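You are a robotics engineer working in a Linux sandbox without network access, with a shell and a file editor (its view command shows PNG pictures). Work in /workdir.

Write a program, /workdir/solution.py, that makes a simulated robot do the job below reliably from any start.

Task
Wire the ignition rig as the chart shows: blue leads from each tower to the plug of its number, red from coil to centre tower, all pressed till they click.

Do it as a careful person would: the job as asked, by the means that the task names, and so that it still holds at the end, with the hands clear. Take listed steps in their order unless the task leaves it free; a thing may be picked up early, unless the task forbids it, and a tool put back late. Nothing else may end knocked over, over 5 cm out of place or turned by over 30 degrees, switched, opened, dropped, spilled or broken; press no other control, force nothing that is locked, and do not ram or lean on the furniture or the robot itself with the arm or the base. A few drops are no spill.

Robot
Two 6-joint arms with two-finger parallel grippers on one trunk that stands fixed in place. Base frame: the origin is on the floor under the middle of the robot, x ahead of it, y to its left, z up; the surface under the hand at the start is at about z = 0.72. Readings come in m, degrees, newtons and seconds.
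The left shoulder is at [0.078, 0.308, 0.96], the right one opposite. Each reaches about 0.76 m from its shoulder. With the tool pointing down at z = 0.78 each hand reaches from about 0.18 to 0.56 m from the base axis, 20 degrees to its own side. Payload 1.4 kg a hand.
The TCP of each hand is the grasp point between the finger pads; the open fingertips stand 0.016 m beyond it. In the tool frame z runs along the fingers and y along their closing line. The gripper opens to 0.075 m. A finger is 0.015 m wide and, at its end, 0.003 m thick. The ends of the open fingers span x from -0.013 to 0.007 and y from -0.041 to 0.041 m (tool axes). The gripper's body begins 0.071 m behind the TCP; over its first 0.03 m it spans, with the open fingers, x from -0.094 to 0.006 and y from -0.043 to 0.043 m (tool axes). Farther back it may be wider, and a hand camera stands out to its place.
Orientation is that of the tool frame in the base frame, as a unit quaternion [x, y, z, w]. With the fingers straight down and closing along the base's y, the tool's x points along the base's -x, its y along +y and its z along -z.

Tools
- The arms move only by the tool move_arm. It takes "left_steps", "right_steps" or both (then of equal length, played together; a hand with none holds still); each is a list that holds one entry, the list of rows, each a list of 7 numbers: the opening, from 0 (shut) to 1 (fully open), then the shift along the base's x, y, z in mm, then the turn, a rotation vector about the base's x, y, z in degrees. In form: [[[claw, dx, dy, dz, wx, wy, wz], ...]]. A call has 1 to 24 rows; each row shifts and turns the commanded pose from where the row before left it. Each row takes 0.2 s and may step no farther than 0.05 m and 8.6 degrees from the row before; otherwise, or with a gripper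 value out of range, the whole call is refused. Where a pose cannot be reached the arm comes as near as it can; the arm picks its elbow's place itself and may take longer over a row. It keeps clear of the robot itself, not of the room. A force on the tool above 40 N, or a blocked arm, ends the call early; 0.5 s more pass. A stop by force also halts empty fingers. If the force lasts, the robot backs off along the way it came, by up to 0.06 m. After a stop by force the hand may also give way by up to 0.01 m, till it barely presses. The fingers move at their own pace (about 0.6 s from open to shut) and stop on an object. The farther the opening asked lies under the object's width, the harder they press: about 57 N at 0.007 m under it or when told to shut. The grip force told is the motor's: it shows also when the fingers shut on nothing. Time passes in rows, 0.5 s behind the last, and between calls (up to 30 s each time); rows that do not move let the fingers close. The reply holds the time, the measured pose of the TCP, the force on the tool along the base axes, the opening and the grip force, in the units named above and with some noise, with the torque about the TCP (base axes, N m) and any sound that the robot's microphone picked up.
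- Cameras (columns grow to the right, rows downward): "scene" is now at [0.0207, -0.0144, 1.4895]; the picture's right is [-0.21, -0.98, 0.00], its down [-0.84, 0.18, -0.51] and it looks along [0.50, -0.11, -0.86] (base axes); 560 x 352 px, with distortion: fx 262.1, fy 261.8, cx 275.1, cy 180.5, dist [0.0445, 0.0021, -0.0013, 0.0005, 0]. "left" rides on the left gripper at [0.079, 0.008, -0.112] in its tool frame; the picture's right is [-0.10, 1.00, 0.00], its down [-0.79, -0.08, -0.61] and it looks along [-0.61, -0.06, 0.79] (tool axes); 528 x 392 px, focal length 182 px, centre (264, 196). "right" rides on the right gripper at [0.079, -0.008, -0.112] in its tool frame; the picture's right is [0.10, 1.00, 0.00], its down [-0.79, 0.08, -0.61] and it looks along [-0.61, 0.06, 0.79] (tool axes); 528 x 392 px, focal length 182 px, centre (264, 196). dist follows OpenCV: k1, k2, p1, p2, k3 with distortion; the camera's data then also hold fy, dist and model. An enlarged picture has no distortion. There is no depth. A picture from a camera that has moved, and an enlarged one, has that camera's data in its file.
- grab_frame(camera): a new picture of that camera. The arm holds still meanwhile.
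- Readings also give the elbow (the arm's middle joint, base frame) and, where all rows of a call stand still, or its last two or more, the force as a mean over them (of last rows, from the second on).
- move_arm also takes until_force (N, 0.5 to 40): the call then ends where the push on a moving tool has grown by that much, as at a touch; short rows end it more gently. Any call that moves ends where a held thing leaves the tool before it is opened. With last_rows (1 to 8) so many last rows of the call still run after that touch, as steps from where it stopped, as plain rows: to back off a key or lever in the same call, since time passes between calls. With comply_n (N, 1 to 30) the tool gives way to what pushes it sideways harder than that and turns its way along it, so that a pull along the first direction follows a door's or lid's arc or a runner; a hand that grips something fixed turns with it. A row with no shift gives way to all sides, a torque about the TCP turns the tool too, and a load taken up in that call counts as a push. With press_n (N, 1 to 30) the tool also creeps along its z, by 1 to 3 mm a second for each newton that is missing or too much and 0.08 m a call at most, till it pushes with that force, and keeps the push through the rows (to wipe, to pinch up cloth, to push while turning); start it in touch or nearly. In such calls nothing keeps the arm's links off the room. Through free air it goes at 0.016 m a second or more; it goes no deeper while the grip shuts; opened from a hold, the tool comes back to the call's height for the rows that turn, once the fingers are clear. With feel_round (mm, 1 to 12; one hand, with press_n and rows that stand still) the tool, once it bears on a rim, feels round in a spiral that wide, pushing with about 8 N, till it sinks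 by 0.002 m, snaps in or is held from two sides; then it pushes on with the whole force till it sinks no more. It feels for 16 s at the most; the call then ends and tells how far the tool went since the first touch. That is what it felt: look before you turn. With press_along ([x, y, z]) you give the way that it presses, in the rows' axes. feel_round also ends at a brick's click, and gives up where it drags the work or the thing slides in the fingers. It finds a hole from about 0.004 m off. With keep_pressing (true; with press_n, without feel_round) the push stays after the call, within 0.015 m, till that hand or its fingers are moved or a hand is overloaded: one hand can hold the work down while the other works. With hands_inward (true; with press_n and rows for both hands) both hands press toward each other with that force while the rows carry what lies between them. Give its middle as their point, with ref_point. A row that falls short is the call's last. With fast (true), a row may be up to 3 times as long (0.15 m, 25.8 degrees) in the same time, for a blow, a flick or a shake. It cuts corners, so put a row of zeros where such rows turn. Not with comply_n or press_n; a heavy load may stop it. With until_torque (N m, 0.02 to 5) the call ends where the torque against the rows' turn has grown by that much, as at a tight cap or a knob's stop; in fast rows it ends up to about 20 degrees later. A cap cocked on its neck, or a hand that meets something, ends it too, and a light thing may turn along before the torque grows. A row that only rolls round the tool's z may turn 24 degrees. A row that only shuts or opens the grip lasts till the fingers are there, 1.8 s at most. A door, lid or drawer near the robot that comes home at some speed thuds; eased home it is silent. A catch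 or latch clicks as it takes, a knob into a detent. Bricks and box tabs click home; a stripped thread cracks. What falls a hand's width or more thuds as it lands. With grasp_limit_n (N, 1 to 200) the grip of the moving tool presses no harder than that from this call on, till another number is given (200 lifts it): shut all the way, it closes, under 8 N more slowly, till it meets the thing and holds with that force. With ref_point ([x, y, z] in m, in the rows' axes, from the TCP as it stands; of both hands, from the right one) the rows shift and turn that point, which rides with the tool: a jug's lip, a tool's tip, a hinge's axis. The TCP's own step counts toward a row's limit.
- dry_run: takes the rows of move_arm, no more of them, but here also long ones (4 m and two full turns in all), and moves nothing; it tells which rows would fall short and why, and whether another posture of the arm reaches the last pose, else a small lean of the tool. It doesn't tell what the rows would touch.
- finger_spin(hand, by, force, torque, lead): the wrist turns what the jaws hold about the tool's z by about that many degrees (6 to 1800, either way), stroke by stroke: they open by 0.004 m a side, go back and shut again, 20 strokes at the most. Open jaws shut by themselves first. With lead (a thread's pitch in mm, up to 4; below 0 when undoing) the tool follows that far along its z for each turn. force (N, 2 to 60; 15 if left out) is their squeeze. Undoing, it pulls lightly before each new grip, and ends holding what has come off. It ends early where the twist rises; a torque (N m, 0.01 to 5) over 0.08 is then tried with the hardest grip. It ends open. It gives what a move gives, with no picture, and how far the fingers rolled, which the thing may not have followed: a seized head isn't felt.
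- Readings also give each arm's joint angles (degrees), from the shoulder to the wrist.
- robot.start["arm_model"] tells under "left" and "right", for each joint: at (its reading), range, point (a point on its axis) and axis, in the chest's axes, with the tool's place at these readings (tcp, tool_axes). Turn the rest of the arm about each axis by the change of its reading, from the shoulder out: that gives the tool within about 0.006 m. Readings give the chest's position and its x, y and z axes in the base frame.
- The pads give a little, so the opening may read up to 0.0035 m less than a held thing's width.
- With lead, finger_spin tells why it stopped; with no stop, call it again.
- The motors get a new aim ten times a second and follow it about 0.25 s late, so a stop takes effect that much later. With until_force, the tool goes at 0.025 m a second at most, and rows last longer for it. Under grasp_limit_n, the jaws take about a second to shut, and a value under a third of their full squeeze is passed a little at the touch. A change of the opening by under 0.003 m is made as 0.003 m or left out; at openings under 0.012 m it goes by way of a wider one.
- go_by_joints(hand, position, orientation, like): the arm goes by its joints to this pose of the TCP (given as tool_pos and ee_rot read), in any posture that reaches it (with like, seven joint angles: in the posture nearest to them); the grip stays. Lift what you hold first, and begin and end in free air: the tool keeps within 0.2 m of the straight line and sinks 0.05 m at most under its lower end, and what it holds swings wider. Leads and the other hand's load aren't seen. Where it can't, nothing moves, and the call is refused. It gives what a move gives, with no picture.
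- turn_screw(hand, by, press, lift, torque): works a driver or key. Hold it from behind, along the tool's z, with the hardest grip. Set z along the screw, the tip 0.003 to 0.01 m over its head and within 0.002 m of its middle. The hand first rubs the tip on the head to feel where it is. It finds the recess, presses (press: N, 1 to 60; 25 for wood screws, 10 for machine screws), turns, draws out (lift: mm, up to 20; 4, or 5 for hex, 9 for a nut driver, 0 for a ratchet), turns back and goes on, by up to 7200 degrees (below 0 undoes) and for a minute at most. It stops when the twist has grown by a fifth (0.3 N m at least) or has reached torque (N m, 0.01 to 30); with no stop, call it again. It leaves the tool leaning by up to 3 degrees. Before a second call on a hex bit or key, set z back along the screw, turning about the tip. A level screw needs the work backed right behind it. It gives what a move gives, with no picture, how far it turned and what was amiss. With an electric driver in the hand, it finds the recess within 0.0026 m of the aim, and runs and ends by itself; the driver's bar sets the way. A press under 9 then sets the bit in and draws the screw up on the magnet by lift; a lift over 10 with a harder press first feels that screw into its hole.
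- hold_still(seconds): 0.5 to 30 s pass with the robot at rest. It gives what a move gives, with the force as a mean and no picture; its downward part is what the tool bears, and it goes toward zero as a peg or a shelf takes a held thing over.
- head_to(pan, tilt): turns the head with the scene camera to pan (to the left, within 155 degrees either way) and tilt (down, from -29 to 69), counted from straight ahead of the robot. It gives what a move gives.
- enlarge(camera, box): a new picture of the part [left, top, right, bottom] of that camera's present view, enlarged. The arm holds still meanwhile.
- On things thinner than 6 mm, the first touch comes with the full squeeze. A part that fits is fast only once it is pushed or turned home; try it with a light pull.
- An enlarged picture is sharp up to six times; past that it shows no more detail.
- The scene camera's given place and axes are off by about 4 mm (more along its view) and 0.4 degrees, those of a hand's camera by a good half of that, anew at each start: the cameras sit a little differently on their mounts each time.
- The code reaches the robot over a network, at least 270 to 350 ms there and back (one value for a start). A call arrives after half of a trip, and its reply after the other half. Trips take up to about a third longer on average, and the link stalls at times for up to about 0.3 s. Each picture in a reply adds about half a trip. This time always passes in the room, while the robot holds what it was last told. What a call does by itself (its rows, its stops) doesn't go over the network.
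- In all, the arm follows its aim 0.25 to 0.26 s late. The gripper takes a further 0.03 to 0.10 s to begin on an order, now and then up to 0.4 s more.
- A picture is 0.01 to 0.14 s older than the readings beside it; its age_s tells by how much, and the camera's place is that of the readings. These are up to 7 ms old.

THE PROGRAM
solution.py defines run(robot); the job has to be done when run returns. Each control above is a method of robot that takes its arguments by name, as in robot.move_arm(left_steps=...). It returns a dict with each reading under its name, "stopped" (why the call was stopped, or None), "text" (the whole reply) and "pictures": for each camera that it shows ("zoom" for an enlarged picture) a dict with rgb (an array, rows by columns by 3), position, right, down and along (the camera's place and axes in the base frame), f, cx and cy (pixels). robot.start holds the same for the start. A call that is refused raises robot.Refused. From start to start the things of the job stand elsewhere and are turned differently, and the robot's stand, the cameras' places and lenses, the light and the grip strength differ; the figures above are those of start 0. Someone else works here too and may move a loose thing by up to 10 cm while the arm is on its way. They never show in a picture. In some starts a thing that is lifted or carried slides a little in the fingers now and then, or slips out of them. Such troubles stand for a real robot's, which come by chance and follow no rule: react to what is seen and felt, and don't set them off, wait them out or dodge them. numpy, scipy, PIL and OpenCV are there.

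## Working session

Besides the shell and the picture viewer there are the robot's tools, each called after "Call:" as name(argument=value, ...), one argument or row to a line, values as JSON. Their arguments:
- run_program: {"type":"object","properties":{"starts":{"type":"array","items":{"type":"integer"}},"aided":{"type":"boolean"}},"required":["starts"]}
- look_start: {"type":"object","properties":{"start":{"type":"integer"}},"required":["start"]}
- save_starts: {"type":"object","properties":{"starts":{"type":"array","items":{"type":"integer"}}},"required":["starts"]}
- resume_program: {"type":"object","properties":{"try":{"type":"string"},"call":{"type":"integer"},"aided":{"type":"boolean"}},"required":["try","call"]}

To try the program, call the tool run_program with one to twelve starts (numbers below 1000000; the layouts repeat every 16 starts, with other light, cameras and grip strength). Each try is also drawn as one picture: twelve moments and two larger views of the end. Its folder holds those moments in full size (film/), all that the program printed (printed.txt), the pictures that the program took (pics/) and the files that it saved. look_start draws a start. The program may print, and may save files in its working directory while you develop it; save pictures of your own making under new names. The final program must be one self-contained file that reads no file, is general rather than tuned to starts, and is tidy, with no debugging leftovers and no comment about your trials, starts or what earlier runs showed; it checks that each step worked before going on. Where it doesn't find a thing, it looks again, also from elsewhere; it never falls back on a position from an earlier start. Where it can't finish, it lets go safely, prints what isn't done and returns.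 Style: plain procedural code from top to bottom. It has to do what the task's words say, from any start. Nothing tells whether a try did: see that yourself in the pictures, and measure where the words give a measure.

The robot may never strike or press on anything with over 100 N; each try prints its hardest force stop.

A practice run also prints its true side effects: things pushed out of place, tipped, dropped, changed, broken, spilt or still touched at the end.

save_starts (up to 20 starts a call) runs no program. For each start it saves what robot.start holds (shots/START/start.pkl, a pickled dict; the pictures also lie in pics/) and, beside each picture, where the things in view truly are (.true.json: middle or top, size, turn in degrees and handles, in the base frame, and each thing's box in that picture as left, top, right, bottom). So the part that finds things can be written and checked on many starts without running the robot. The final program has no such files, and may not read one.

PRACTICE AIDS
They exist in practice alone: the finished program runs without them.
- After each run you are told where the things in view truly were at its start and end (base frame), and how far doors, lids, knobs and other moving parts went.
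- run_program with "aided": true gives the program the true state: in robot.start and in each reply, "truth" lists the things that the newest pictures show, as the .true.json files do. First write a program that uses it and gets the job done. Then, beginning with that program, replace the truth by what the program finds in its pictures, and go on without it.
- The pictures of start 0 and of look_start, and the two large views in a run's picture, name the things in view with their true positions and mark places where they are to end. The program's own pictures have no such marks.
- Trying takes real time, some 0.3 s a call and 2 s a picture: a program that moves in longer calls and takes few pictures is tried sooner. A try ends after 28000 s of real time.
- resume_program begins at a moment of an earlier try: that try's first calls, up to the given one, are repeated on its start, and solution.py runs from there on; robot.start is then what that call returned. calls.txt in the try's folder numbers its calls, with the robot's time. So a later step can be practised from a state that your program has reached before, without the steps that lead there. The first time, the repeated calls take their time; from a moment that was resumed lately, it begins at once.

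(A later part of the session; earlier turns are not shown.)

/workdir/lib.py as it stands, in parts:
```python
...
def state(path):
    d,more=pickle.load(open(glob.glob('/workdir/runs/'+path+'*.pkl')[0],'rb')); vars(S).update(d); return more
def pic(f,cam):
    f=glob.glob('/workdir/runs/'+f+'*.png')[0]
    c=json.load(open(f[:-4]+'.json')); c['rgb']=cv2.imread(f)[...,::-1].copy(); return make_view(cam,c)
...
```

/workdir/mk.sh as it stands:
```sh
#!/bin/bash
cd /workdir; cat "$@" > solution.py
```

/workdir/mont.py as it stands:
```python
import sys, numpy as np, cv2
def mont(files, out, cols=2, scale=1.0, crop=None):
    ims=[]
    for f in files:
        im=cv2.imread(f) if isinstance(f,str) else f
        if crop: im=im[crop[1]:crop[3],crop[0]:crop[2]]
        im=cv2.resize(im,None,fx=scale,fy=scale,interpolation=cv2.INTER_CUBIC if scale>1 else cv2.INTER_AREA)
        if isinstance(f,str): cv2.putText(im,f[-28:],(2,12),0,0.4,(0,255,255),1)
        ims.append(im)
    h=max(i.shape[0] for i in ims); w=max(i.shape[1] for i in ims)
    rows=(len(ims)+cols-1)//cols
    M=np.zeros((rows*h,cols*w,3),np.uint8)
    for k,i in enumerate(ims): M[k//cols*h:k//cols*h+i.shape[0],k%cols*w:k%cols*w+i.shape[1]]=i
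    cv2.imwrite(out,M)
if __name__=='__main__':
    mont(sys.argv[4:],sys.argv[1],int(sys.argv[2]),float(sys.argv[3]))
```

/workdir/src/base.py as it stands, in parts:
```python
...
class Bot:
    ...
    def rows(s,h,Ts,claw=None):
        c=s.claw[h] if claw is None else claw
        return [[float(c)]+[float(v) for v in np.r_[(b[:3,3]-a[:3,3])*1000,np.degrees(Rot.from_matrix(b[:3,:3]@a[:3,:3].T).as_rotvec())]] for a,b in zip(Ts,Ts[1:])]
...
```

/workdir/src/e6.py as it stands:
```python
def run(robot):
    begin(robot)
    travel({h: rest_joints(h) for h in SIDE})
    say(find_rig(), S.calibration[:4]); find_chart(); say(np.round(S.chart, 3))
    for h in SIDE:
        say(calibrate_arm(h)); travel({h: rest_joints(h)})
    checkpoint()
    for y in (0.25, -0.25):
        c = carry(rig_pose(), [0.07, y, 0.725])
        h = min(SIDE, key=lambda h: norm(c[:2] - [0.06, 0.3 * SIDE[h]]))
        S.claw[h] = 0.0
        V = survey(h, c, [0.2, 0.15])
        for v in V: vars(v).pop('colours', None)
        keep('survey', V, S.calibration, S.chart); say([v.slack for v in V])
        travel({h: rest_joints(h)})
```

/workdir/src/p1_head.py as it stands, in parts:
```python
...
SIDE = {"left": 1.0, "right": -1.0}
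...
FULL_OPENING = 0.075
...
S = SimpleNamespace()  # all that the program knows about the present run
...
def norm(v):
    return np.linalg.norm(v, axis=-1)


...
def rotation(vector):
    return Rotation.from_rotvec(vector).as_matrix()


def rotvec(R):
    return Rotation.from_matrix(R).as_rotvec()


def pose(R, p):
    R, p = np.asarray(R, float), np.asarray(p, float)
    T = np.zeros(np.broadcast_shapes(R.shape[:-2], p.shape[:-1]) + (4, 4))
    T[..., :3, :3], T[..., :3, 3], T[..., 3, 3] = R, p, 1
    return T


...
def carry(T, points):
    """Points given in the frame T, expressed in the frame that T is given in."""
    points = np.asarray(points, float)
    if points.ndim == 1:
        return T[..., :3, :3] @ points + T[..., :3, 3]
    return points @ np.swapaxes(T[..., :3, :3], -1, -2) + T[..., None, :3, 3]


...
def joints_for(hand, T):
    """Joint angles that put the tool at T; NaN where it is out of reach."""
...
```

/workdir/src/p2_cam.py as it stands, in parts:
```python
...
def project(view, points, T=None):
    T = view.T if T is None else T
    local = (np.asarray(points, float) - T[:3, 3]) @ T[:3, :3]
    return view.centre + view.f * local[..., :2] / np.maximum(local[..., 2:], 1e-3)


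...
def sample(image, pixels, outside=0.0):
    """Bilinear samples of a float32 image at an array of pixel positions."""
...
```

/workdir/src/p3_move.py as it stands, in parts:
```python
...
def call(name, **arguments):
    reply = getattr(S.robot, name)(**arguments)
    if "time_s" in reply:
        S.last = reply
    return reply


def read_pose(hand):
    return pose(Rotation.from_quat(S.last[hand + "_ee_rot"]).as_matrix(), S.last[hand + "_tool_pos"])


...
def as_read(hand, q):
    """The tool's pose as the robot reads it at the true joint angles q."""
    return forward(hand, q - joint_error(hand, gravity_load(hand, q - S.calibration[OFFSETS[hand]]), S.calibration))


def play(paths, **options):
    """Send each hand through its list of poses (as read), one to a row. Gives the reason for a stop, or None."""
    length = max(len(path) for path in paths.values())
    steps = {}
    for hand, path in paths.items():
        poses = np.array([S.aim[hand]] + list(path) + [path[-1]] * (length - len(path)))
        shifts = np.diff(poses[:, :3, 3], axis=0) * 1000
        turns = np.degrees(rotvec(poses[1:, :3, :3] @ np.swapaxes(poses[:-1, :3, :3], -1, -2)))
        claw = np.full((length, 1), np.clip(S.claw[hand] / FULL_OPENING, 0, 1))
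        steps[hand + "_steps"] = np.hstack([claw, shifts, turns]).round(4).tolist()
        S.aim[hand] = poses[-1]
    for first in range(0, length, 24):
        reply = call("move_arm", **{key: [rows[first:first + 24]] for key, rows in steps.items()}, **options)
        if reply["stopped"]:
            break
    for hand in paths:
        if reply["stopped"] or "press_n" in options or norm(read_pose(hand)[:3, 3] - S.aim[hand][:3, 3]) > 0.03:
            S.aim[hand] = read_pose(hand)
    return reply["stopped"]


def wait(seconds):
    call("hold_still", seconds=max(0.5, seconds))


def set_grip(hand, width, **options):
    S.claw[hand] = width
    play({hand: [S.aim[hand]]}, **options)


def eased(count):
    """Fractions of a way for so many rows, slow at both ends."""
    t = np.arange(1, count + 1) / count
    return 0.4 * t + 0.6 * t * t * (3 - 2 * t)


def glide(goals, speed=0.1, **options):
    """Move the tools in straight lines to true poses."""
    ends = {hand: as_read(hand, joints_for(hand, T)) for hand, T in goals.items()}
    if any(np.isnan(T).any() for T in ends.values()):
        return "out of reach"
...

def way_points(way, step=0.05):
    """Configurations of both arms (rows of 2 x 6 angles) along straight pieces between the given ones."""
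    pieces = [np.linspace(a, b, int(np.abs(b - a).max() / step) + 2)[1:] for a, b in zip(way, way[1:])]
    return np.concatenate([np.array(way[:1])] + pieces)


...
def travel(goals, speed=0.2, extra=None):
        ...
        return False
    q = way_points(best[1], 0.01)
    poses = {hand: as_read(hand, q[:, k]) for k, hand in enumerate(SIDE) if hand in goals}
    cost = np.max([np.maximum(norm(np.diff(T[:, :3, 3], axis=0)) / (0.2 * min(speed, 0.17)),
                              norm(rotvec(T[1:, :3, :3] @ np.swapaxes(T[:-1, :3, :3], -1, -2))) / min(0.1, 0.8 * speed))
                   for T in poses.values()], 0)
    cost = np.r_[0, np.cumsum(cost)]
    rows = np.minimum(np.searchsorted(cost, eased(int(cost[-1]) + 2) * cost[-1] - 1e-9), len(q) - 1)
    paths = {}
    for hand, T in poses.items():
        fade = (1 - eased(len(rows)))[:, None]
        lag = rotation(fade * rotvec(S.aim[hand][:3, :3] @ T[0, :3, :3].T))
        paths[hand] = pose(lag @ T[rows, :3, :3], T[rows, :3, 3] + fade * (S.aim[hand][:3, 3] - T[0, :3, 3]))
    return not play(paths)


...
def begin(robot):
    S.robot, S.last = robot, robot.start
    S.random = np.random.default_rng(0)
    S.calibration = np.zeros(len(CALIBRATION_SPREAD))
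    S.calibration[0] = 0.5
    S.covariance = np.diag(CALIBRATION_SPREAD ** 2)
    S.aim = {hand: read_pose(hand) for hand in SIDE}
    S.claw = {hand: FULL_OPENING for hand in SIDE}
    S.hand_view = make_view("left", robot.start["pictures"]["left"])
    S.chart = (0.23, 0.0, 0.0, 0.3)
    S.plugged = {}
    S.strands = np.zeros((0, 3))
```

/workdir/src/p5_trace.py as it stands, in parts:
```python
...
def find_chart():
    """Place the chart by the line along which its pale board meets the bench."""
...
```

```bash
cd /workdir && cat src/p5_trace.py lib.py t3.py
```

```text
# ---------------------------------------------------------------- seeing cables

CABLE_RADIUS = 0.003
CABLE_LENGTH = {"blue": 0.27, "red": 0.21}
STEP = 0.006
BENDS = np.array([(0.0, 0.0)] + [(bend, 2 * np.pi * k / count) for bend, count in ((0.11, 6), (0.24, 9), (0.42, 11), (0.65, 12))
                                 for k in range(count)])


def find_chart():
    """Place the chart by the line along which its pale board meets the bench."""
    xs, ys = np.arange(0.17, 0.42, 0.002), np.arange(-0.32, 0.32, 0.004)
    ground = carry(rig_pose(), np.stack(np.broadcast_arrays(xs, ys[:, None], TABLE_Z), -1).reshape(-1, 3))
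    view = look("scene", ground[::40], 0.01)
    r, g, b = np.moveaxis(sample(view.rgb.astype(np.float32), project(view, ground)).reshape(len(ys), -1, 3), -1, 0)
    pale = ((r > 0.97 * b) & (r < 1.4 * b) & (g > 90)).astype(float)
    edge = ndimage.correlate1d(pale, np.r_[[-1.0] * 5, [0.5] * 10] / 5, 1, origin=-2)
    feet = np.c_[xs[edge.argmax(1)], ys][edge.max(1) > 0.75]
    best = feet[:0]
    for yaw in np.arange(-0.4, 0.4, 0.01):
        ahead = feet @ [np.cos(yaw), np.sin(yaw)]
        for level in ahead[::6]:
            on_line = feet[np.abs(ahead - level) < 0.004]
            if len(on_line) > len(best):
                best = on_line
    if len(best) >= 35:
        slope, x = np.polyfit(best[:, 1], best[:, 0], 1)
        y = (best[0, 1] + best[-1, 1]) / 2
        S.chart = (x + slope * y, y, -np.arctan(slope), max(0.22, 0.44 - (best[-1, 1] - y)))


def ridge(view, colour):
    """Distance in pixels to the edge of the cable's colour, positive inside it; and where dark things may hide it."""
    mask = (colours(view)[colour] > 0.5).astype(np.uint8)
    distance = cv2.distanceTransform(mask, cv2.DIST_L2, 5) - cv2.distanceTransform(1 - mask, cv2.DIST_L2, 5)
    distance = cv2.GaussianBlur(np.clip(distance, -60, 60), (0, 0), 0.6)
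    hidden = (colours(view)["dark"] > 1.3) | (colours(view)["red" if colour == "blue" else "blue"] > 0.5)
    return np.dstack([distance, hidden & (mask == 0)]).astype(np.float32)


def cable_score(views, ridges, points):
    """How well the pictures agree that the points lie on the middle of a cable (at most 1)."""
    total = 0.0
    for view, image in zip(views, ridges):
        got = sample(image, project(view, points), np.nan)
        value = np.clip(got[..., 0] * depth(view, points) / view.f / CABLE_RADIUS + 0.15, -1.3, 1)
        total = total + np.nan_to_num(value * (1 - got[..., 1]) - 0.1 * got[..., 1], nan=-0.1)
    return total / len(views)


def crest_rays(view, image, heights, most):
    """Points at the given heights on the rays through the middle of the cables in a picture."""
    distance = image[..., 0] * (1 - image[..., 1])
    pixels = np.argwhere((distance > 0.8) & (distance >= cv2.dilate(distance, np.ones((3, 3))) - 0.2))[:, ::-1]
    return np.stack([at_height(view, pixels[::len(pixels) // most + 1], z) for z in heights], 1)


def align_views(views):
    """Shift each picture's camera a little, so that all agree on the cables that the first one shows."""
    heights = TABLE_Z + CABLE_RADIUS + np.arange(0, 0.04, 0.0015)
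    ridges = [np.maximum(ridge(view, "blue"), ridge(view, "red")) * np.float32([1, 0]) for view in views]
    points = crest_rays(views[0], ridges[0], heights, 250)
    if len(points) < 20:
        return
    grid = np.array([(x, y, 0) for x in range(-7, 8) for y in range(-7, 8) if x * x + y * y < 55]) * 0.0013
    scores = [cable_score([view], [image], points - grid[:, None, None]).clip(-0.3) for view, image in zip(views[1:], ridges[1:])]
    chosen = np.zeros((len(scores),) + points.shape[:2])
    raised = 0.25 * np.minimum((heights - heights[0]) / 0.006, 1)
    shifts = {}
    for _ in range(3):
        for k in np.argsort([view.slack for view in views[1:]]):
            fit = (scores[k] + chosen.sum(0) - chosen[k] - raised).max(2).mean(1)
            shifts[k] = (fit - 0.012 * (norm(grid) / views[k + 1].slack) ** 2).argmax()
            chosen[k] = scores[k][shifts[k]]
    for k, index in shifts.items():
        views[k + 1].T = shifted(views[k + 1].T, grid[index])


def follow(views, ridges, start, directions, length):
    """Follow a cable from a point by a beam search. Gives the points of its middle line."""
    places = np.tile(start, (len(directions), 1))
    fan = heading(BENDS[:, 1]) * np.sin(BENDS[:, :1]) + np.cos(BENDS[:, :1]) * UP
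    gains, trail, best = np.zeros(len(places)), [], (0.0, -1)
    for step in range(int(length / STEP)):
        ways = fan @ np.swapaxes(frame(directions, np.roll(directions, 1, 1) * [1, -2, 3] + 0.01, places)[:, :3, :3], 1, 2)
        ahead = places[:, None] + STEP * ways
        gain = cable_score(views, ridges, ahead) - 0.25 - 1.3 * BENDS[:, 0] ** 2
        gain = (gains[:, None] + gain - 150 * np.maximum(TABLE_Z + 0.001 - ahead[..., 2], 0)).ravel()
        ahead, ways = ahead.reshape(-1, 3), ways.reshape(-1, 3)
        order = np.argsort(-gain)[:900]
        cells = np.floor(ahead[order] / 0.0016) @ [1, 1e3, 1e6] + np.floor(ways[order] / 0.35) @ [1e9, 1e10, 1e11]
        kept = order[np.sort(np.unique(cells, return_index=True)[1])[:110]]
        places, directions, gains = ahead[kept], ways[kept], gain[kept]
        trail.append((places, kept // len(BENDS)))
        best = max(best, (gains[0], step))
        if gains[0] < best[0] - 2.0:
            break
    points, index = [], 0
    for places, parents in trail[:best[1] + 1][::-1]:
        points.append(places[index])
        index = parents[index]
    return np.array([start] + points[::-1])


def explain(views, ridges, line, radius=CABLE_RADIUS + 0.001):
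    """Mark a traced cable in the pictures as something that may hide other cables."""
    for view, image in zip(views, ridges):
        known = np.zeros(image.shape[:2], np.uint8)
        for point in denser(line):
            if depth(view, point) > 0.03:
                centre = tuple(int(16 * u) for u in project(view, point).clip(-999, 999))
                cv2.circle(known, centre, int(16 * radius * view.f / depth(view, point)), 1, -1, shift=4)
        image[..., 1] = np.maximum(image[..., 1], known * (image[..., 0] > -1))


def trace_cables(views, colour, top=0.92):
    """The middle lines of all cables of one colour that the pictures show."""
    ridges = [ridge(view, colour) for view in views]
    heights = np.arange(TABLE_Z, top, 0.0015)
    rays_ = np.vstack([crest_rays(view, image, heights, 300) for view, image in zip(views[:3], ridges)])
    if not len(rays_):
        return []
    seeds = rays_[np.arange(len(rays_)), cable_score(views, ridges, rays_).argmax(1)]
    seeds = seeds[bench_distance(seeds) > np.where(seeds[:, 2] > 0.75, 0.001, -0.003)]
    lines, longest = [], CABLE_LENGTH[colour] + 0.03
    for _ in range(30):
        score = cable_score(views, ridges, seeds)
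        if not len(seeds) or score.max() < 0.4:
            break
        support = np.exp(-(norm(seeds[:, None] - seeds) / 0.03) ** 2) @ (score > 0.4)
        seed = seeds[(score * np.minimum(support, 12)).argmax()]
        line = follow(views, ridges, seed, spread_directions(30), longest)
        for _ in range(2):
            if len(line) > 4:
                line = follow(views, ridges, line[-1], unit(line[-3:-2] - line[-1]), longest)
        seeds = seeds[norm(seeds - seed) > 0.008]
        if len(line) >= 6 and np.median(bench_distance(line)) > -0.002:
            line[1:-1] = (line[:-2] + 2 * line[1:-1] + line[2:]) / 4
            lines.append(line)
            explain(views, ridges, line)
    return lines


def denser(line):
    at = np.arange(0, len(line) - 0.9, 0.25)
    return np.stack([np.interp(at, np.arange(len(line)), c) for c in line.T], -1)


def survey(hand, centre, half):
    """Pictures of a patch of the bench from the scene camera and from several places of a hand's camera."""
    corners = centre + np.array([[x, y, z] for x in (-1, 1) for y in (-1, 1) for z in (0, 1)]) * np.r_[half, 0.04]
    views = [look("scene", corners, 0.01)]
    register(views[0], 0.01, 6)
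    options = viewing_poses(hand, centre, 0.27, 0.36)
    eyes = unit((forward(hand, options) @ mount(hand))[:, :3, 3] - centre)
    visited = [unit(views[0].T[:3, 3] - centre)]
    for _ in range(7):
        if len(views) == 5 or not len(options):
            break
        novelty = np.min([norm(eyes - eye) for eye in visited], 0).clip(max=0.6)
        k = (novelty + 0.6 * eyes[:, 2] - 0.1 * norm(options - joints(hand))).argmax()
        visited.append(eyes[k])
        if travel({hand: options[k]}):
            views.append(look(hand, corners, 0.0))
            register(views[-1], 0.035, 5)
    align_views(views)
    return views
import pickle,glob,json,sys,time,os
for _f in sorted(glob.glob('/workdir/src/p[1-9]_*.py')): exec(compile(open(_f).read(),_f,'exec'))
np.set_printoptions(precision=4,suppress=True,linewidth=200)
def state(path):
    d,more=pickle.load(open(glob.glob('/workdir/runs/'+path+'*.pkl')[0],'rb')); vars(S).update(d); return more
def pic(f,cam):
    f=glob.glob('/workdir/runs/'+f+'*.png')[0]
    c=json.load(open(f[:-4]+'.json')); c['rgb']=cv2.imread(f)[...,::-1].copy(); return make_view(cam,c)
def draw_boot(view,T,k=2,half=0.04,size=400,im=None):
    pts,nr,sh=boot_outline(unit(T[:3,3]-view.T[:3,3])@T[:3,:3])
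    c=project(view,T[:3,3]); k=size/(2*half*view.f/depth(view,T[:3,3]))
    M=np.array([[k,0,size/2-k*c[0]],[0,k,size/2-k*c[1]]])
    im=cv2.warpAffine(view.rgb,M,(size,size),flags=cv2.INTER_CUBIC)
    im=(255*(im/255.)**0.7).astype(np.uint8)
    for p,cl in zip(project(view,carry(T,pts[sh])),OUTLINE_COLOUR[sh]):
        u=M@np.r_[p,1]; cv2.circle(im,(int(u[0]*8),int(u[1]*8)),9,[(0,255,0),(255,0,255),(255,255,0)][cl],-1,cv2.LINE_AA,3)
    return im
def sheet(ims,cols,out='/workdir/v/a.png',labels=None):
    h=max(i.shape[0] for i in ims); w=max(i.shape[1] for i in ims); rows=-(-len(ims)//cols)
    M=np.zeros((rows*h,cols*w,3),np.uint8)
    for n,i in enumerate(ims):
        i=i.copy()
        if labels: cv2.putText(i,str(labels[n]),(3,14),0,0.45,(255,255,0),1,cv2.LINE_AA)
        M[n//cols*h:n//cols*h+i.shape[0],n%cols*w:n%cols*w+i.shape[1]]=i
    cv2.imwrite(out,M[...,::-1])
PAL=[(255,255,0),(0,255,0),(255,0,255),(0,255,255),(255,128,0),(255,255,255),(128,255,128),(255,128,128),(0,0,0)]
def draw_lines(view,lines):
    im=view.rgb.copy()
    for n,l in enumerate(lines):
        u=project(view,l); cv2.polylines(im,[(u*8).astype(np.int32)],False,PAL[n%9],1,cv2.LINE_AA,3)
        for e in (0,-1): cv2.circle(im,tuple(u[e].astype(int)),3,PAL[n%9],1)
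        cv2.putText(im,'%d'%(len(l)*6-6),tuple(u[len(u)//2].astype(int)+3),0,0.4,PAL[n%9],1,cv2.LINE_AA)
    return im
from lib import *
ims=[];lab=[]
for s in sys.argv[1:]:
  r,s=s.split(':')
  for s in s.split(','):
   begin_=state(f'{r}_start{s}/ck_')
   for f in sorted(glob.glob(f'runs/{r}_start{s}/keep*survey.pkl')):
    V,c,S.chart=pickle.load(open(f,'rb')); S.calibration=np.r_[c[:10],np.zeros(36)]
    t=time.time()
    if r=='010':
        for v in V: v.slack=0.003
        T0=[v.T for v in V]; align_views(V); print([((v.T-T)[:2,3]*1000).round().tolist() for v,T in zip(V,T0)])
    L=trace_cables(V,'blue'); R=trace_cables(V,'red'); print(s,'%.1fs'%(time.time()-t),[(len(l)*6-6,round(l[:,2].min(),4).item()) for l in L],[(len(l)*6-6) for l in R])
    ims.append(draw_lines(V[0],L+R)); lab.append(s)
sheet(ims,4,labels=lab)
```

View /workdir/start0/pics/000_scene.png

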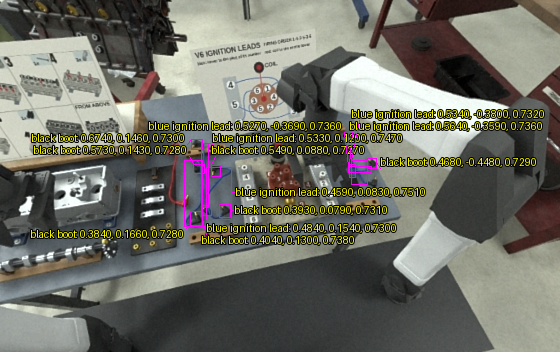

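```bash
cd /workdir && ls runs runs/010_start3 runs/010_start3/pics runs/009_start*/ runs/009_start*/pics && cat src/e5.py && cat src/e4.py
```

```text
runs:
002_start8
003_start8
004_start8
005_start0
005_start13
005_start4
005_start6
006_start1
006_start10
006_start11
006_start12
006_start14
006_start15
006_start2
006_start3
006_start5
006_start7
006_start8
006_start9
007_start0
007_start1
007_start4
007_start7
008_start1
009_start1
010_start0
010_start1
010_start2
010_start3
010_start4
010_start5
010_start6
010_start7
011_start1
011_start3
011_start9

runs/009_start1/:
calls.txt
ck_0172.pkl
film
film.png
log.pkl
pics
printed.txt
solution.py

runs/009_start1/pics:
158_zoom.json
158_zoom.png
173_zoom.json
173_zoom.png
176_zoom.json
176_zoom.png
178_zoom.json
178_zoom.png
182_zoom.json
182_zoom.png
188_zoom.json
188_zoom.png
191_zoom.json
191_zoom.png
194_zoom.json
194_zoom.png
196_zoom.json
196_zoom.png
197_zoom.json
197_zoom.png
198_zoom.json
198_zoom.png
199_zoom.json
199_zoom.png
200_right.json
200_right.png
202_zoom.json
202_zoom.png
203_zoom.json
203_zoom.png
204_zoom.json
204_zoom.png
205_zoom.json
205_zoom.png

runs/010_start3:
calls.txt
ck_0053.pkl
film
film.png
keep_0062_survey.pkl
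keep_0073_survey.pkl
pics
printed.txt
solution.py

runs/010_start3/pics:
000_left.json
000_left.png
000_right.json
000_right.png
000_scene.json
000_scene.png
004_scene.json
004_scene.png
005_zoom.json
005_zoom.png
007_scene.json
007_scene.png
008_zoom.json
008_zoom.png
009_zoom.json
009_zoom.png
010_zoom.json
010_zoom.png
014_zoom.json
014_zoom.png
020_zoom.json
020_zoom.png
025_zoom.json
025_zoom.png
031_zoom.json
031_zoom.png
038_zoom.json
038_zoom.png
046_zoom.json
046_zoom.png
052_zoom.json
052_zoom.png
057_zoom.json
057_zoom.png
062_zoom.json
062_zoom.png
066_zoom.json
066_zoom.png
071_zoom.json
071_zoom.png
074_zoom.json
074_zoom.png
076_zoom.json
076_zoom.png
079_zoom.json
079_zoom.png
081_zoom.json
081_zoom.png
083_zoom.json
083_zoom.png
087_zoom.json
087_zoom.png
090_zoom.json
090_zoom.png
092_zoom.json
092_zoom.png
094_zoom.json
094_zoom.png
097_zoom.json
097_zoom.png
def F(h): return np.array(S.last.get(h + '_mean force', S.last[h + '_force']))
def down(p, yaw=0.0): return frame([0, 0, -1], -heading(np.array(yaw)), p)
def run(robot):
    restore(robot, '008_start1/ck_0129')
    h = 'left'; p = socket_place('plug 6')
    T = tool(h)
    for i in range(6):
        T = shifted(T, [0, 0, 0.002]); glide({h: T}, 0.05); wait(0.5)
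        say('up', (tool(h)[:3, 3] - p) * 1000, (T[:3, 3] - p) * 1000, F(h), opening(h))
    look(h, p + [0, 0, 0.015], 0.03)
    set_grip(h, 0.035); glide({h: shifted(T, [0, 0, 0.06])}); look(h, p + [0, 0, 0.015], 0.03)
    S.plugged['plug 6'] = 1
    travel({h: rest_joints(h)})
    v = look('scene', carry(rig_pose(), LANDMARKS), 0.025)
    a, b, c = at_height(v, np.array([[480, 66.7], [507, 85], [533, 101]]), 0.723)
    d = unit(c - a); say(b, d)
    h = 'right'
    S.claw[h] = 0.03
    if d[0] > 0: d = -d
    T = frame([0, 0, -1], d, b + [0, 0, 0.08]); print(travel({h: joints_for(h, T)})); settle(h, T)
    look(h, b, 0.06)
    T = shifted(T, [0, 0, -0.08 + 0.0145]); glide({h: T}, 0.05); settle(h, T); say(tool(h)[:3, 3], F(h))
    look(h, b, 0.03)
    set_grip(h, 0.0); wait(0.5); say('grip', opening(h), S.last[h + '_grasp_force'], F(h))
    look(h, b, 0.03)
    T = shifted(T, [0, 0, 0.1]); glide({h: T}, 0.08); look('scene', T[:3, 3] - [0, 0, 0.08], 0.16)
    T = shifted(T, [0, 0.05, 0.13]); glide({h: T}, 0.08); say('lift', opening(h))
    for i in range(4): look('scene', T[:3, 3] - [0, 0, 0.08], 0.12)
    call('grab_frame', camera=h)
    T = down([0.33, -0.15, 1.1]); travel({h: joints_for(h, T)}); say(opening(h))
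    for i in range(4): look('scene', T[:3, 3] - [0, 0, 0.08], 0.12)
    checkpoint()
    savelog()
def F(h): return np.array(S.last.get(h + '_mean force', S.last[h + '_force']))
def run(robot):
    restore(robot, '007_start1/ck_0069')
    h = 'left'
    hole = carry(rig_pose(), [-.109, .187, .742])
    def down(p, yaw=0.0): return frame([0, 0, -1], -heading(np.array(yaw)), p)
    S.claw[h] = 0.035
    T = down(hole + [0.002, 0, 0.07]); print(travel({h: joints_for(h, T)})); settle(h, T)
    look(h, hole + [0, 0, 0.015], 0.03)
    T = down(hole + [0.002, 0, 0.021]); glide({h: T}, 0.05); settle(h, T)
    look(h, hole + [0, 0, 0.015], 0.03)
    set_grip(h, 0.0); wait(0.5); say('grip', opening(h), S.last[h + '_grasp_force'], F(h))
    look(h, hole + [0, 0, 0.015], 0.03)
    T = shifted(T, [0, 0, 0.075]); glide({h: T}, 0.05); wait(0.5); say('lift', opening(h), F(h))
    look(h, tool(h)[:3, 3] - [0, 0, 0.015], 0.03)
    p = socket_place('plug 6')
    T = down(p + [0.002, 0, 0.021 + 0.016 + 0.008]); glide({h: T}, 0.05); settle(h, T, 0.0005)
    v = look(h, carry(rig_pose(), LANDMARKS[:14]), 0.02); print(register(v))
    p = socket_place('plug 6')
    T = down(p + [0.002, 0, 0.021 + 0.016 + 0.008]); glide({h: T}, 0.05); settle(h, T, 0.0005)
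    v = look(h, p + [0, 0, 0.015], 0.03); keep('above', v, tool(h), p)
    look('scene', p + [0, 0, 0.015], 0.03)
    checkpoint()
    for i in range(14):
        T = shifted(T, [0, 0, -0.002]); glide({h: T}, 0.05); wait(0.5)
        say('down', (tool(h)[:3, 3] - p) * 1000, (T[:3, 3] - p) * 1000, F(h), opening(h))
        if i % 3 == 2: look(h, p + [0, 0, 0.015], 0.03)
    checkpoint()
    print(S.last['text'])
    play({h: [S.aim[h]] * 10}, press_n=20); print(S.last['text'])
    say('press', (tool(h)[:3, 3] - p) * 1000, F(h)); look(h, p + [0, 0, 0.015], 0.03)
    play({h: [S.aim[h]] * 10}, press_n=30); print(S.last['text'])
    say('press', (tool(h)[:3, 3] - p) * 1000, F(h)); look(h, p + [0, 0, 0.015], 0.03)
    checkpoint()
    savelog()
```

```bash
cd /workdir && python3 mont.py v/a.png 3 1.0 runs/009_start1/pics/{188,194,196,199,200,205}_*.png && python3 mont.py v/b.png 3 1.0 runs/010_start3/pics/{010,074,076,079,081,083}_*.png
```

```text
(no output)
```

View /workdir/v/a.png

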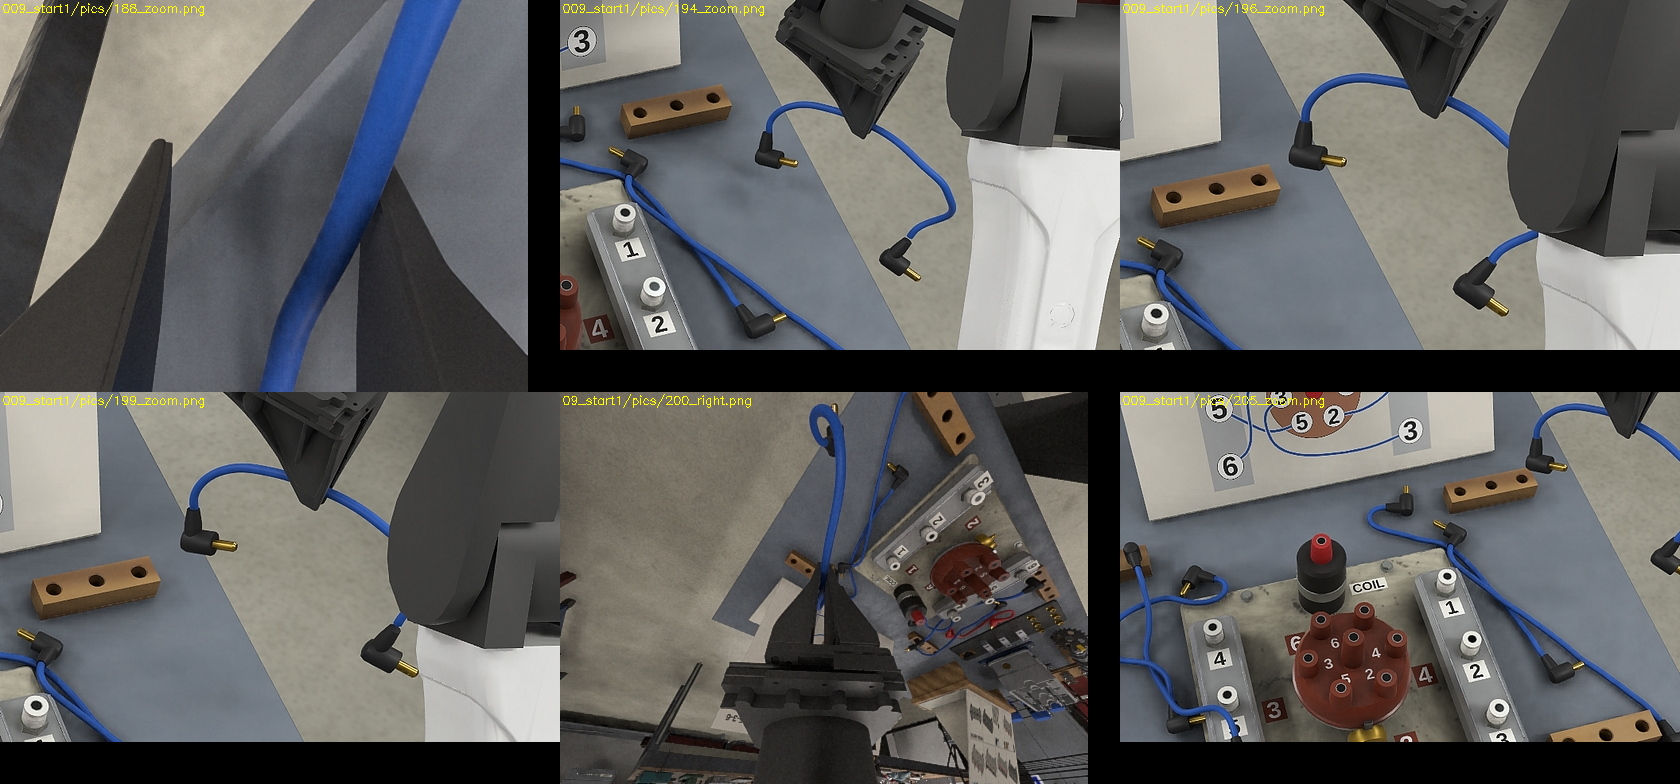

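View /workdir/v/b.png

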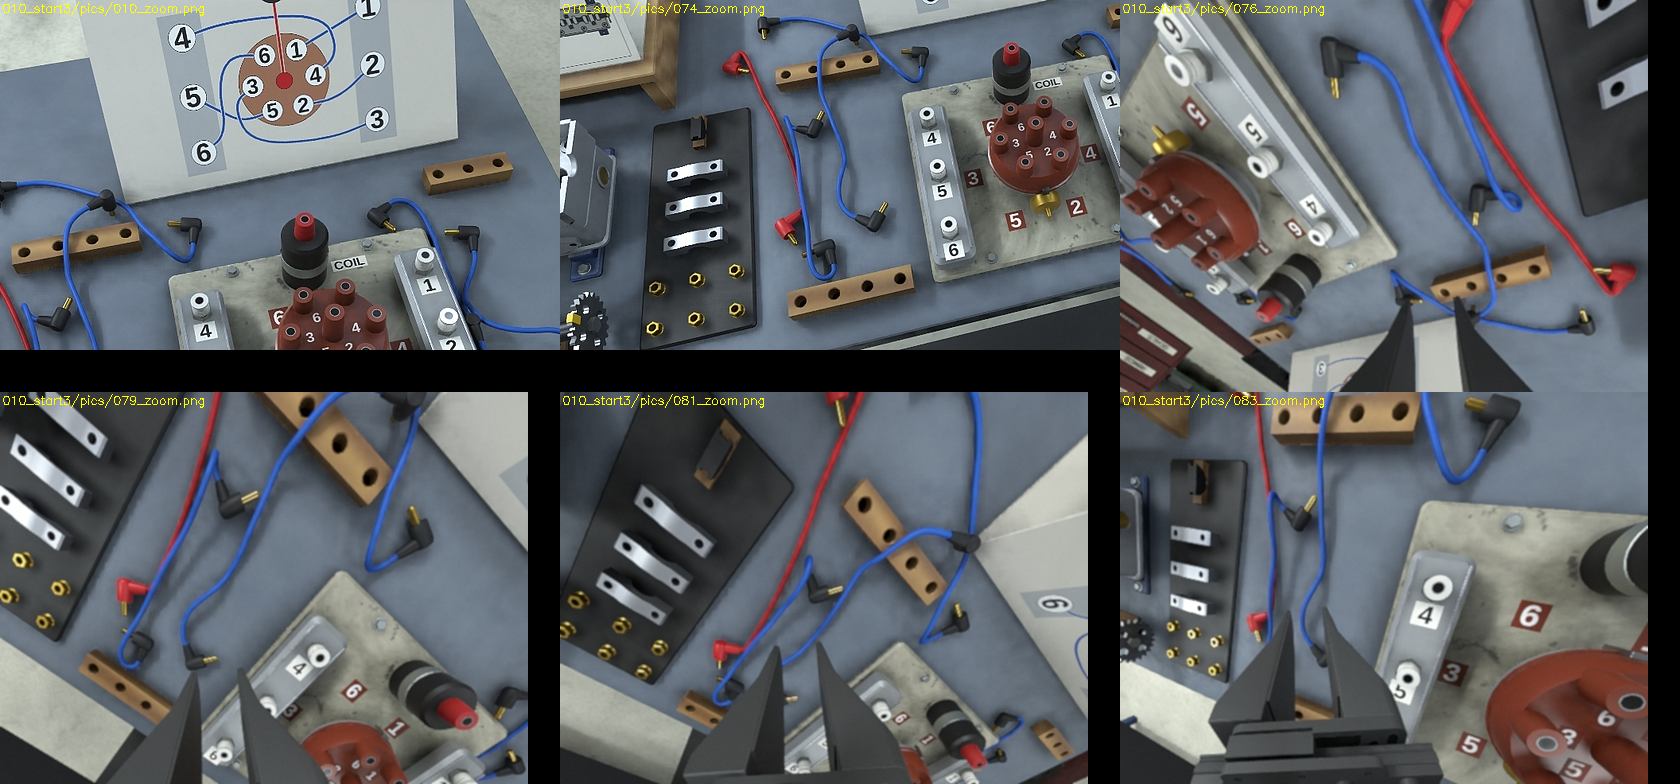

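```bash
cd /workdir && cut -c1-420 runs/008_start1/printed.txt | tail -42; echo; head -12 runs/009_start1/printed.txt | cut -c1-200
```

```text
left_joint angles: [46.1, 43.3, 0.0, 85.7, 53.1, 88.4, 44.1]
left_elbow: [0.1991, 0.155, 1.1521]
right_tool_pos: [0.2769, -0.4755, 1.0968]
right_ee_rot: [0.341, 0.875, -0.113, 0.324]
right_force: [-0.2, -0.1, -0.6]
right_mean force: [0.16, 0.21, -0.42]
right_torque: [-0.03, -0.07, -0.09]
right_opening: 0.0748
right_grasp_force: 0.3
right_joint angles: [-38.9, -20.6, 0.0, 100.5, 60.0, 91.0, 3.4]
right_elbow: [0.003, -0.2541, 1.207]
left joints allow a turn about the tool's z of: [170.0, -70.0]
chest position: [-0.0001, -0.0, 0.9599]
chest axes: [[1.0, 0.0, 0.0002], [0.0, 1.0, 0.0], [-0.0002, 0.0, 1.0]]
head pan, tilt: [-14.1, 58.7]
heard: snap
[126 206s cpu0] press [ 0.8936  0.2896 17.6453] [ 1.94  0.77 18.54]
time_s: 209.3
left_tool_pos: [0.3021, -0.0026, 0.8023]
left_ee_rot: [0.016, 0.999, 0.007, -0.028]
left_force: [2.5, 1.9, 28.0]
left_mean force: [4.07, 0.19, 28.02]
left_torque: [0.22, -0.33, 0.02]
left_opening: 0.0154
left_grasp_force: 57.9
left_joint angles: [46.1, 43.8, 0.0, 86.1, 53.0, 88.3, 44.2]
left_elbow: [0.2011, 0.1538, 1.1511]
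right_tool_pos: [0.2769, -0.4754, 1.0968]
right_ee_rot: [0.342, 0.875, -0.112, 0.323]
right_force: [0.4, 0.8, 0.2]
right_mean force: [0.17, 0.01, -0.29]
right_torque: [-0.03, -0.02, -0.04]
right_opening: 0.0748
right_grasp_force: 0.0
right_joint angles: [-38.9, -20.6, 0.0, 100.5, 60.0, 91.0, 3.3]
right_elbow: [0.003, -0.2541, 1.207]
left joints allow a turn about the tool's z of: [170.0, -70.0]
chest position: [-0.0002, -0.0, 0.9599]
chest axes: [[1.0, 0.0, 0.0002], [0.0, 1.0, 0.0], [-0.0002, 0.0, 1.0]]
head pan, tilt: [-14.1, 58.7]
[128 209s cpu0] press [-1.2775  2.4394 13.402 ] [ 4.07  0.19 28.02]
[129 209s cpu0] checkpoint 

[131 212s cpu0] up [-0.6663  2.4317 15.163 ] [-1.2775  2.4394 15.402 ] [ 4.99 -0.88 28.93] 0.0154
[133 215s cpu0] up [-0.675   1.9214 16.1944] [-1.2775  2.4394 17.402 ] [ 5.29 -0.44 26.66] 0.0154
[135 217s cpu0] up [-0.58    1.7195 16.4952] [-1.2775  2.4394 19.402 ] [ 4.47  0.38 24.29] 0.0154
[137 220s cpu0] up [ 1.1003  0.2954 17.7669] [-1.2775  2.4394 21.402 ] [ 4.11  0.63 22.26] 0.0154
[139 222s cpu0] up [ 1.0892 -0.1086 18.3686] [-1.2775  2.4394 23.402 ] [ 1.79  2.15 17.69] 0.0154
[141 224s cpu0] up [ 0.9937 -0.2166 18.6882] [-1.2775  2.4394 25.402 ] [ 5.55 -0.8  15.71] 0.0154
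[147 233s cpu0] [ 0.4597 -0.4751  0.723 ] [-0.8417 -0.54   -0.    ]
True
[155 245s cpu0] [ 0.461  -0.4744  0.7373] [-8.4  1.6  1.8]
[158 248s cpu0] grip 0.0046 58.0 [-1.37 -0.1   2.03]
[162 254s cpu0] lift 0.0046
[168 258s cpu0] 0.0046
```

```bash
cd /workdir && python3 - <<'E'
import re
p='src/p3_move.py'; s=open(p).read()
a=s.index('def play('); b=s.index('def way_points(')
s=s[:a]+'''def play(paths, **options):
    """Send each hand through its list of poses (as read), one to a row. Gives the reason for a stop, or None."""
    length = max(len(path) for path in paths.values())
    steps = {}
    for hand, path in paths.items():
        poses = np.array([read_pose(hand)] + list(path) + [path[-1]] * (length - len(path)))
        shifts = np.diff(poses[:, :3, 3], axis=0) * 1000
        turns = np.degrees(rotvec(poses[1:, :3, :3] @ np.swapaxes(poses[:-1, :3, :3], -1, -2)))
        claw = np.full((length, 1), np.clip(S.claw[hand] / FULL_OPENING, 0, 1))
        steps[hand + "_steps"] = np.hstack([claw, shifts, turns]).round(4).tolist()
    for first in range(0, length, 24):
        reply = call("move_arm", **{key: [rows[first:first + 24]] for key, rows in steps.items()}, **options)
        if reply["stopped"]:
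            return reply["stopped"]
    return None


def stay(hand, rows=1, **options):
    return play({hand: [read_pose(hand)] * rows}, **options)


def wait(seconds):
    call("hold_still", seconds=max(0.5, seconds))


def set_grip(hand, width, **options):
    S.claw[hand] = width
    stay(hand, **options)


def eased(count):
    """Fractions of a way for so many rows, slow at both ends."""
    t = np.arange(1, count + 1) / count
    return 0.4 * t + 0.6 * t * t * (3 - 2 * t)


def between(A, B, fractions):
    """Poses on the straight way from A to B."""
    t = np.asarray(fractions)[:, None]
    return pose(rotation(t * rotvec(B[:3, :3] @ A[:3, :3].T)) @ A[:3, :3], A[:3, 3] + t * (B[:3, 3] - A[:3, 3]))


def glide(goals, speed=0.1, **options):
    """Move the tools in straight lines to true poses."""
    ways = {hand: (read_pose(hand), as_read(hand, joints_for(hand, T))) for hand, T in goals.items()}
    if any(np.isnan(B).any() for _, B in ways.values()):
        return "out of reach"
    count = max(max(norm(B[:3, 3] - A[:3, 3]) / (0.2 * speed), norm(rotvec(B[:3, :3] @ A[:3, :3].T)) / min(0.1, 1.2 * speed))
                for A, B in ways.values())
    return play({hand: between(A, B, eased(int(count) + 1)) for hand, (A, B) in ways.items()}, **options)


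def settle(hand, T, point=np.zeros(3), tolerance=0.001, tries=4):
    """Correct the aim until a point of the tool has come to rest where the true pose T has it."""
    goal = as_read(hand, joints_for(hand, T))
    if np.isnan(goal).any():
        return False
    for attempt in range(tries + 1):
        now = read_pose(hand)
        shift, twist = carry(goal, point) - carry(now, point), rotvec(goal[:3, :3] @ now[:3, :3].T)
        if norm(shift) < tolerance and norm(twist) < 0.035:
            return True
        if attempt == tries or norm(shift) > 0.03 or norm(twist) > 0.25:
            return False
        R = rotation(0.5 * twist) @ now[:3, :3]
        if play({hand: [pose(R, carry(now, point) + 0.7 * shift - R @ point)]}):
            return False


'''+s[b:]
s=s.replace('''        fade = (1 - eased(len(rows)))[:, None]
        lag = rotation(fade * rotvec(S.aim[hand][:3, :3] @ T[0, :3, :3].T))
        paths[hand] = pose(lag @ T[rows, :3, :3], T[rows, :3, 3] + fade * (S.aim[hand][:3, 3] - T[0, :3, 3]))
    return not play(paths)''','''XX''')
s=s.replace('''    paths = {}
    for hand, T in poses.items():
XX''','''    return not play({hand: T[rows] for hand, T in poses.items()})''')
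s=s.replace('''    S.aim = {hand: read_pose(hand) for hand in SIDE}\n''','')
open(p,'w').write(s)
p='src/p5_trace.py'; s=open(p).read()
s=s.replace('CABLE_LENGTH = {"blue": 0.27, "red": 0.21}','CABLE_LENGTH = 0.28').replace('CABLE_LENGTH[colour]','CABLE_LENGTH')
s=s.replace('''    r, g, b = np.moveaxis(sample(view.rgb.astype(np.float32), project(view, ground)).reshape(len(ys), -1, 3), -1, 0)
    pale = ((r > 0.97 * b) & (r < 1.4 * b) & (g > 90)).astype(float)
''','''    r, g, b = np.moveaxis(sample(view.rgb.astype(np.float32), project(view, ground)).reshape(len(ys), -1, 3) + 1, -1, 0)
    warmth = r / b / np.median((r / b)[:, :25])
    pale = ((warmth > 1.15) & (warmth < 1.7) & (g > np.median(g[:, :25]))).astype(float)
''')
open(p,'w').write(s)
E
grep -n "S.aim" src/p*.py; cat > t9.py <<'E'
from lib import *
for s in range(8):
    state(f'010_start{s}/ck_'); S.calibration=np.r_[S.calibration[:10],np.zeros(36)]
    old=S.chart
    v=pic(f'010_start{s}/pics/010_zoom','scene')
    look=lambda *a:v
    find_chart(); print(s,np.round(old,3),np.round(S.chart,3))
E
python3 t9.py
```

```text
Traceback (most recent call last):
  File "/workdir/t9.py", line 5, in <module>
    v=pic(f'010_start{s}/pics/010_zoom','scene')
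  File "/workdir/lib.py", line 7, in pic
    f=glob.glob('/workdir/runs/'+f+'*.png')[0]
      ~~~~~~~~~~~~~~~~~~~~~~~~~~~~~~~~~~~~~^^^
IndexError: list index out of range
```

```bash
cd /workdir && cat > t9.py <<'E'
from lib import *
for s in range(8):
    state(f'010_start{s}/ck_'); S.calibration=np.r_[S.calibration[:10],np.zeros(36)]
    old=S.chart
    f=sorted(glob.glob(f'runs/010_start{s}/pics/*_zoom.png'))[3]
    v=pic(f[5:-4],'scene')
    look=lambda *a:v
    S.chart=(0,0,0,0);find_chart(); print(s,np.round(old,3),np.round(S.chart,3))
E
python3 t9.py; ./mk.sh src/p[1-5]_*.py src/dev_tail.py src/e6.py
```

```text
Traceback (most recent call last):
  File "/workdir/t9.py", line 8, in <module>
    S.chart=(0,0,0,0);find_chart(); print(s,np.round(old,3),np.round(S.chart,3))
                      ~~~~~~~~~~^^
  File "/workdir/src/p5_trace.py", line 16, in find_chart
    view = look("scene", ground[::40], 0.01)
  File "/workdir/src/p2_cam.py", line 113, in look
    return make_view(camera, call("enlarge", camera=camera, box=box)["pictures"]["zoom"])
                             ~~~~^^^^^^^^^^^^^^^^^^^^^^^^^^^^^^^^^^^
  File "/workdir/src/p3_move.py", line 5, in call
    reply = getattr(S.robot, name)(**arguments)
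                    ^^^^^^^
AttributeError: 'types.SimpleNamespace' object has no attribute 'robot'
```

```bash
cd /workdir && sed -i 's/    look=lambda \*a:v/    import lib; lib.look=lambda *a:v/' t9.py && python3 t9.py
```

```text
0 [0.283 0.    0.073 0.228] [0.284 0.002 0.073 0.23 ]
1 [ 0.277 -0.048  0.008  0.228] [ 0.277 -0.048  0.009  0.228]
2 [ 0.257  0.018 -0.026  0.23 ] [ 0.257  0.018 -0.027  0.23 ]
3 [0.23 0.   0.   0.3 ] [ 0.274 -0.03   0.018  0.23 ]
4 [ 0.265 -0.042  0.099  0.23 ] [ 0.264 -0.038  0.097  0.23 ]
5 [0.243 0.002 0.001 0.234] [ 0.242  0.002 -0.     0.23 ]
6 [ 0.281 -0.008  0.117  0.232] [ 0.281 -0.006  0.117  0.23 ]
7 [ 0.272 -0.03   0.141  0.234] [ 0.272 -0.03   0.141  0.234]
```

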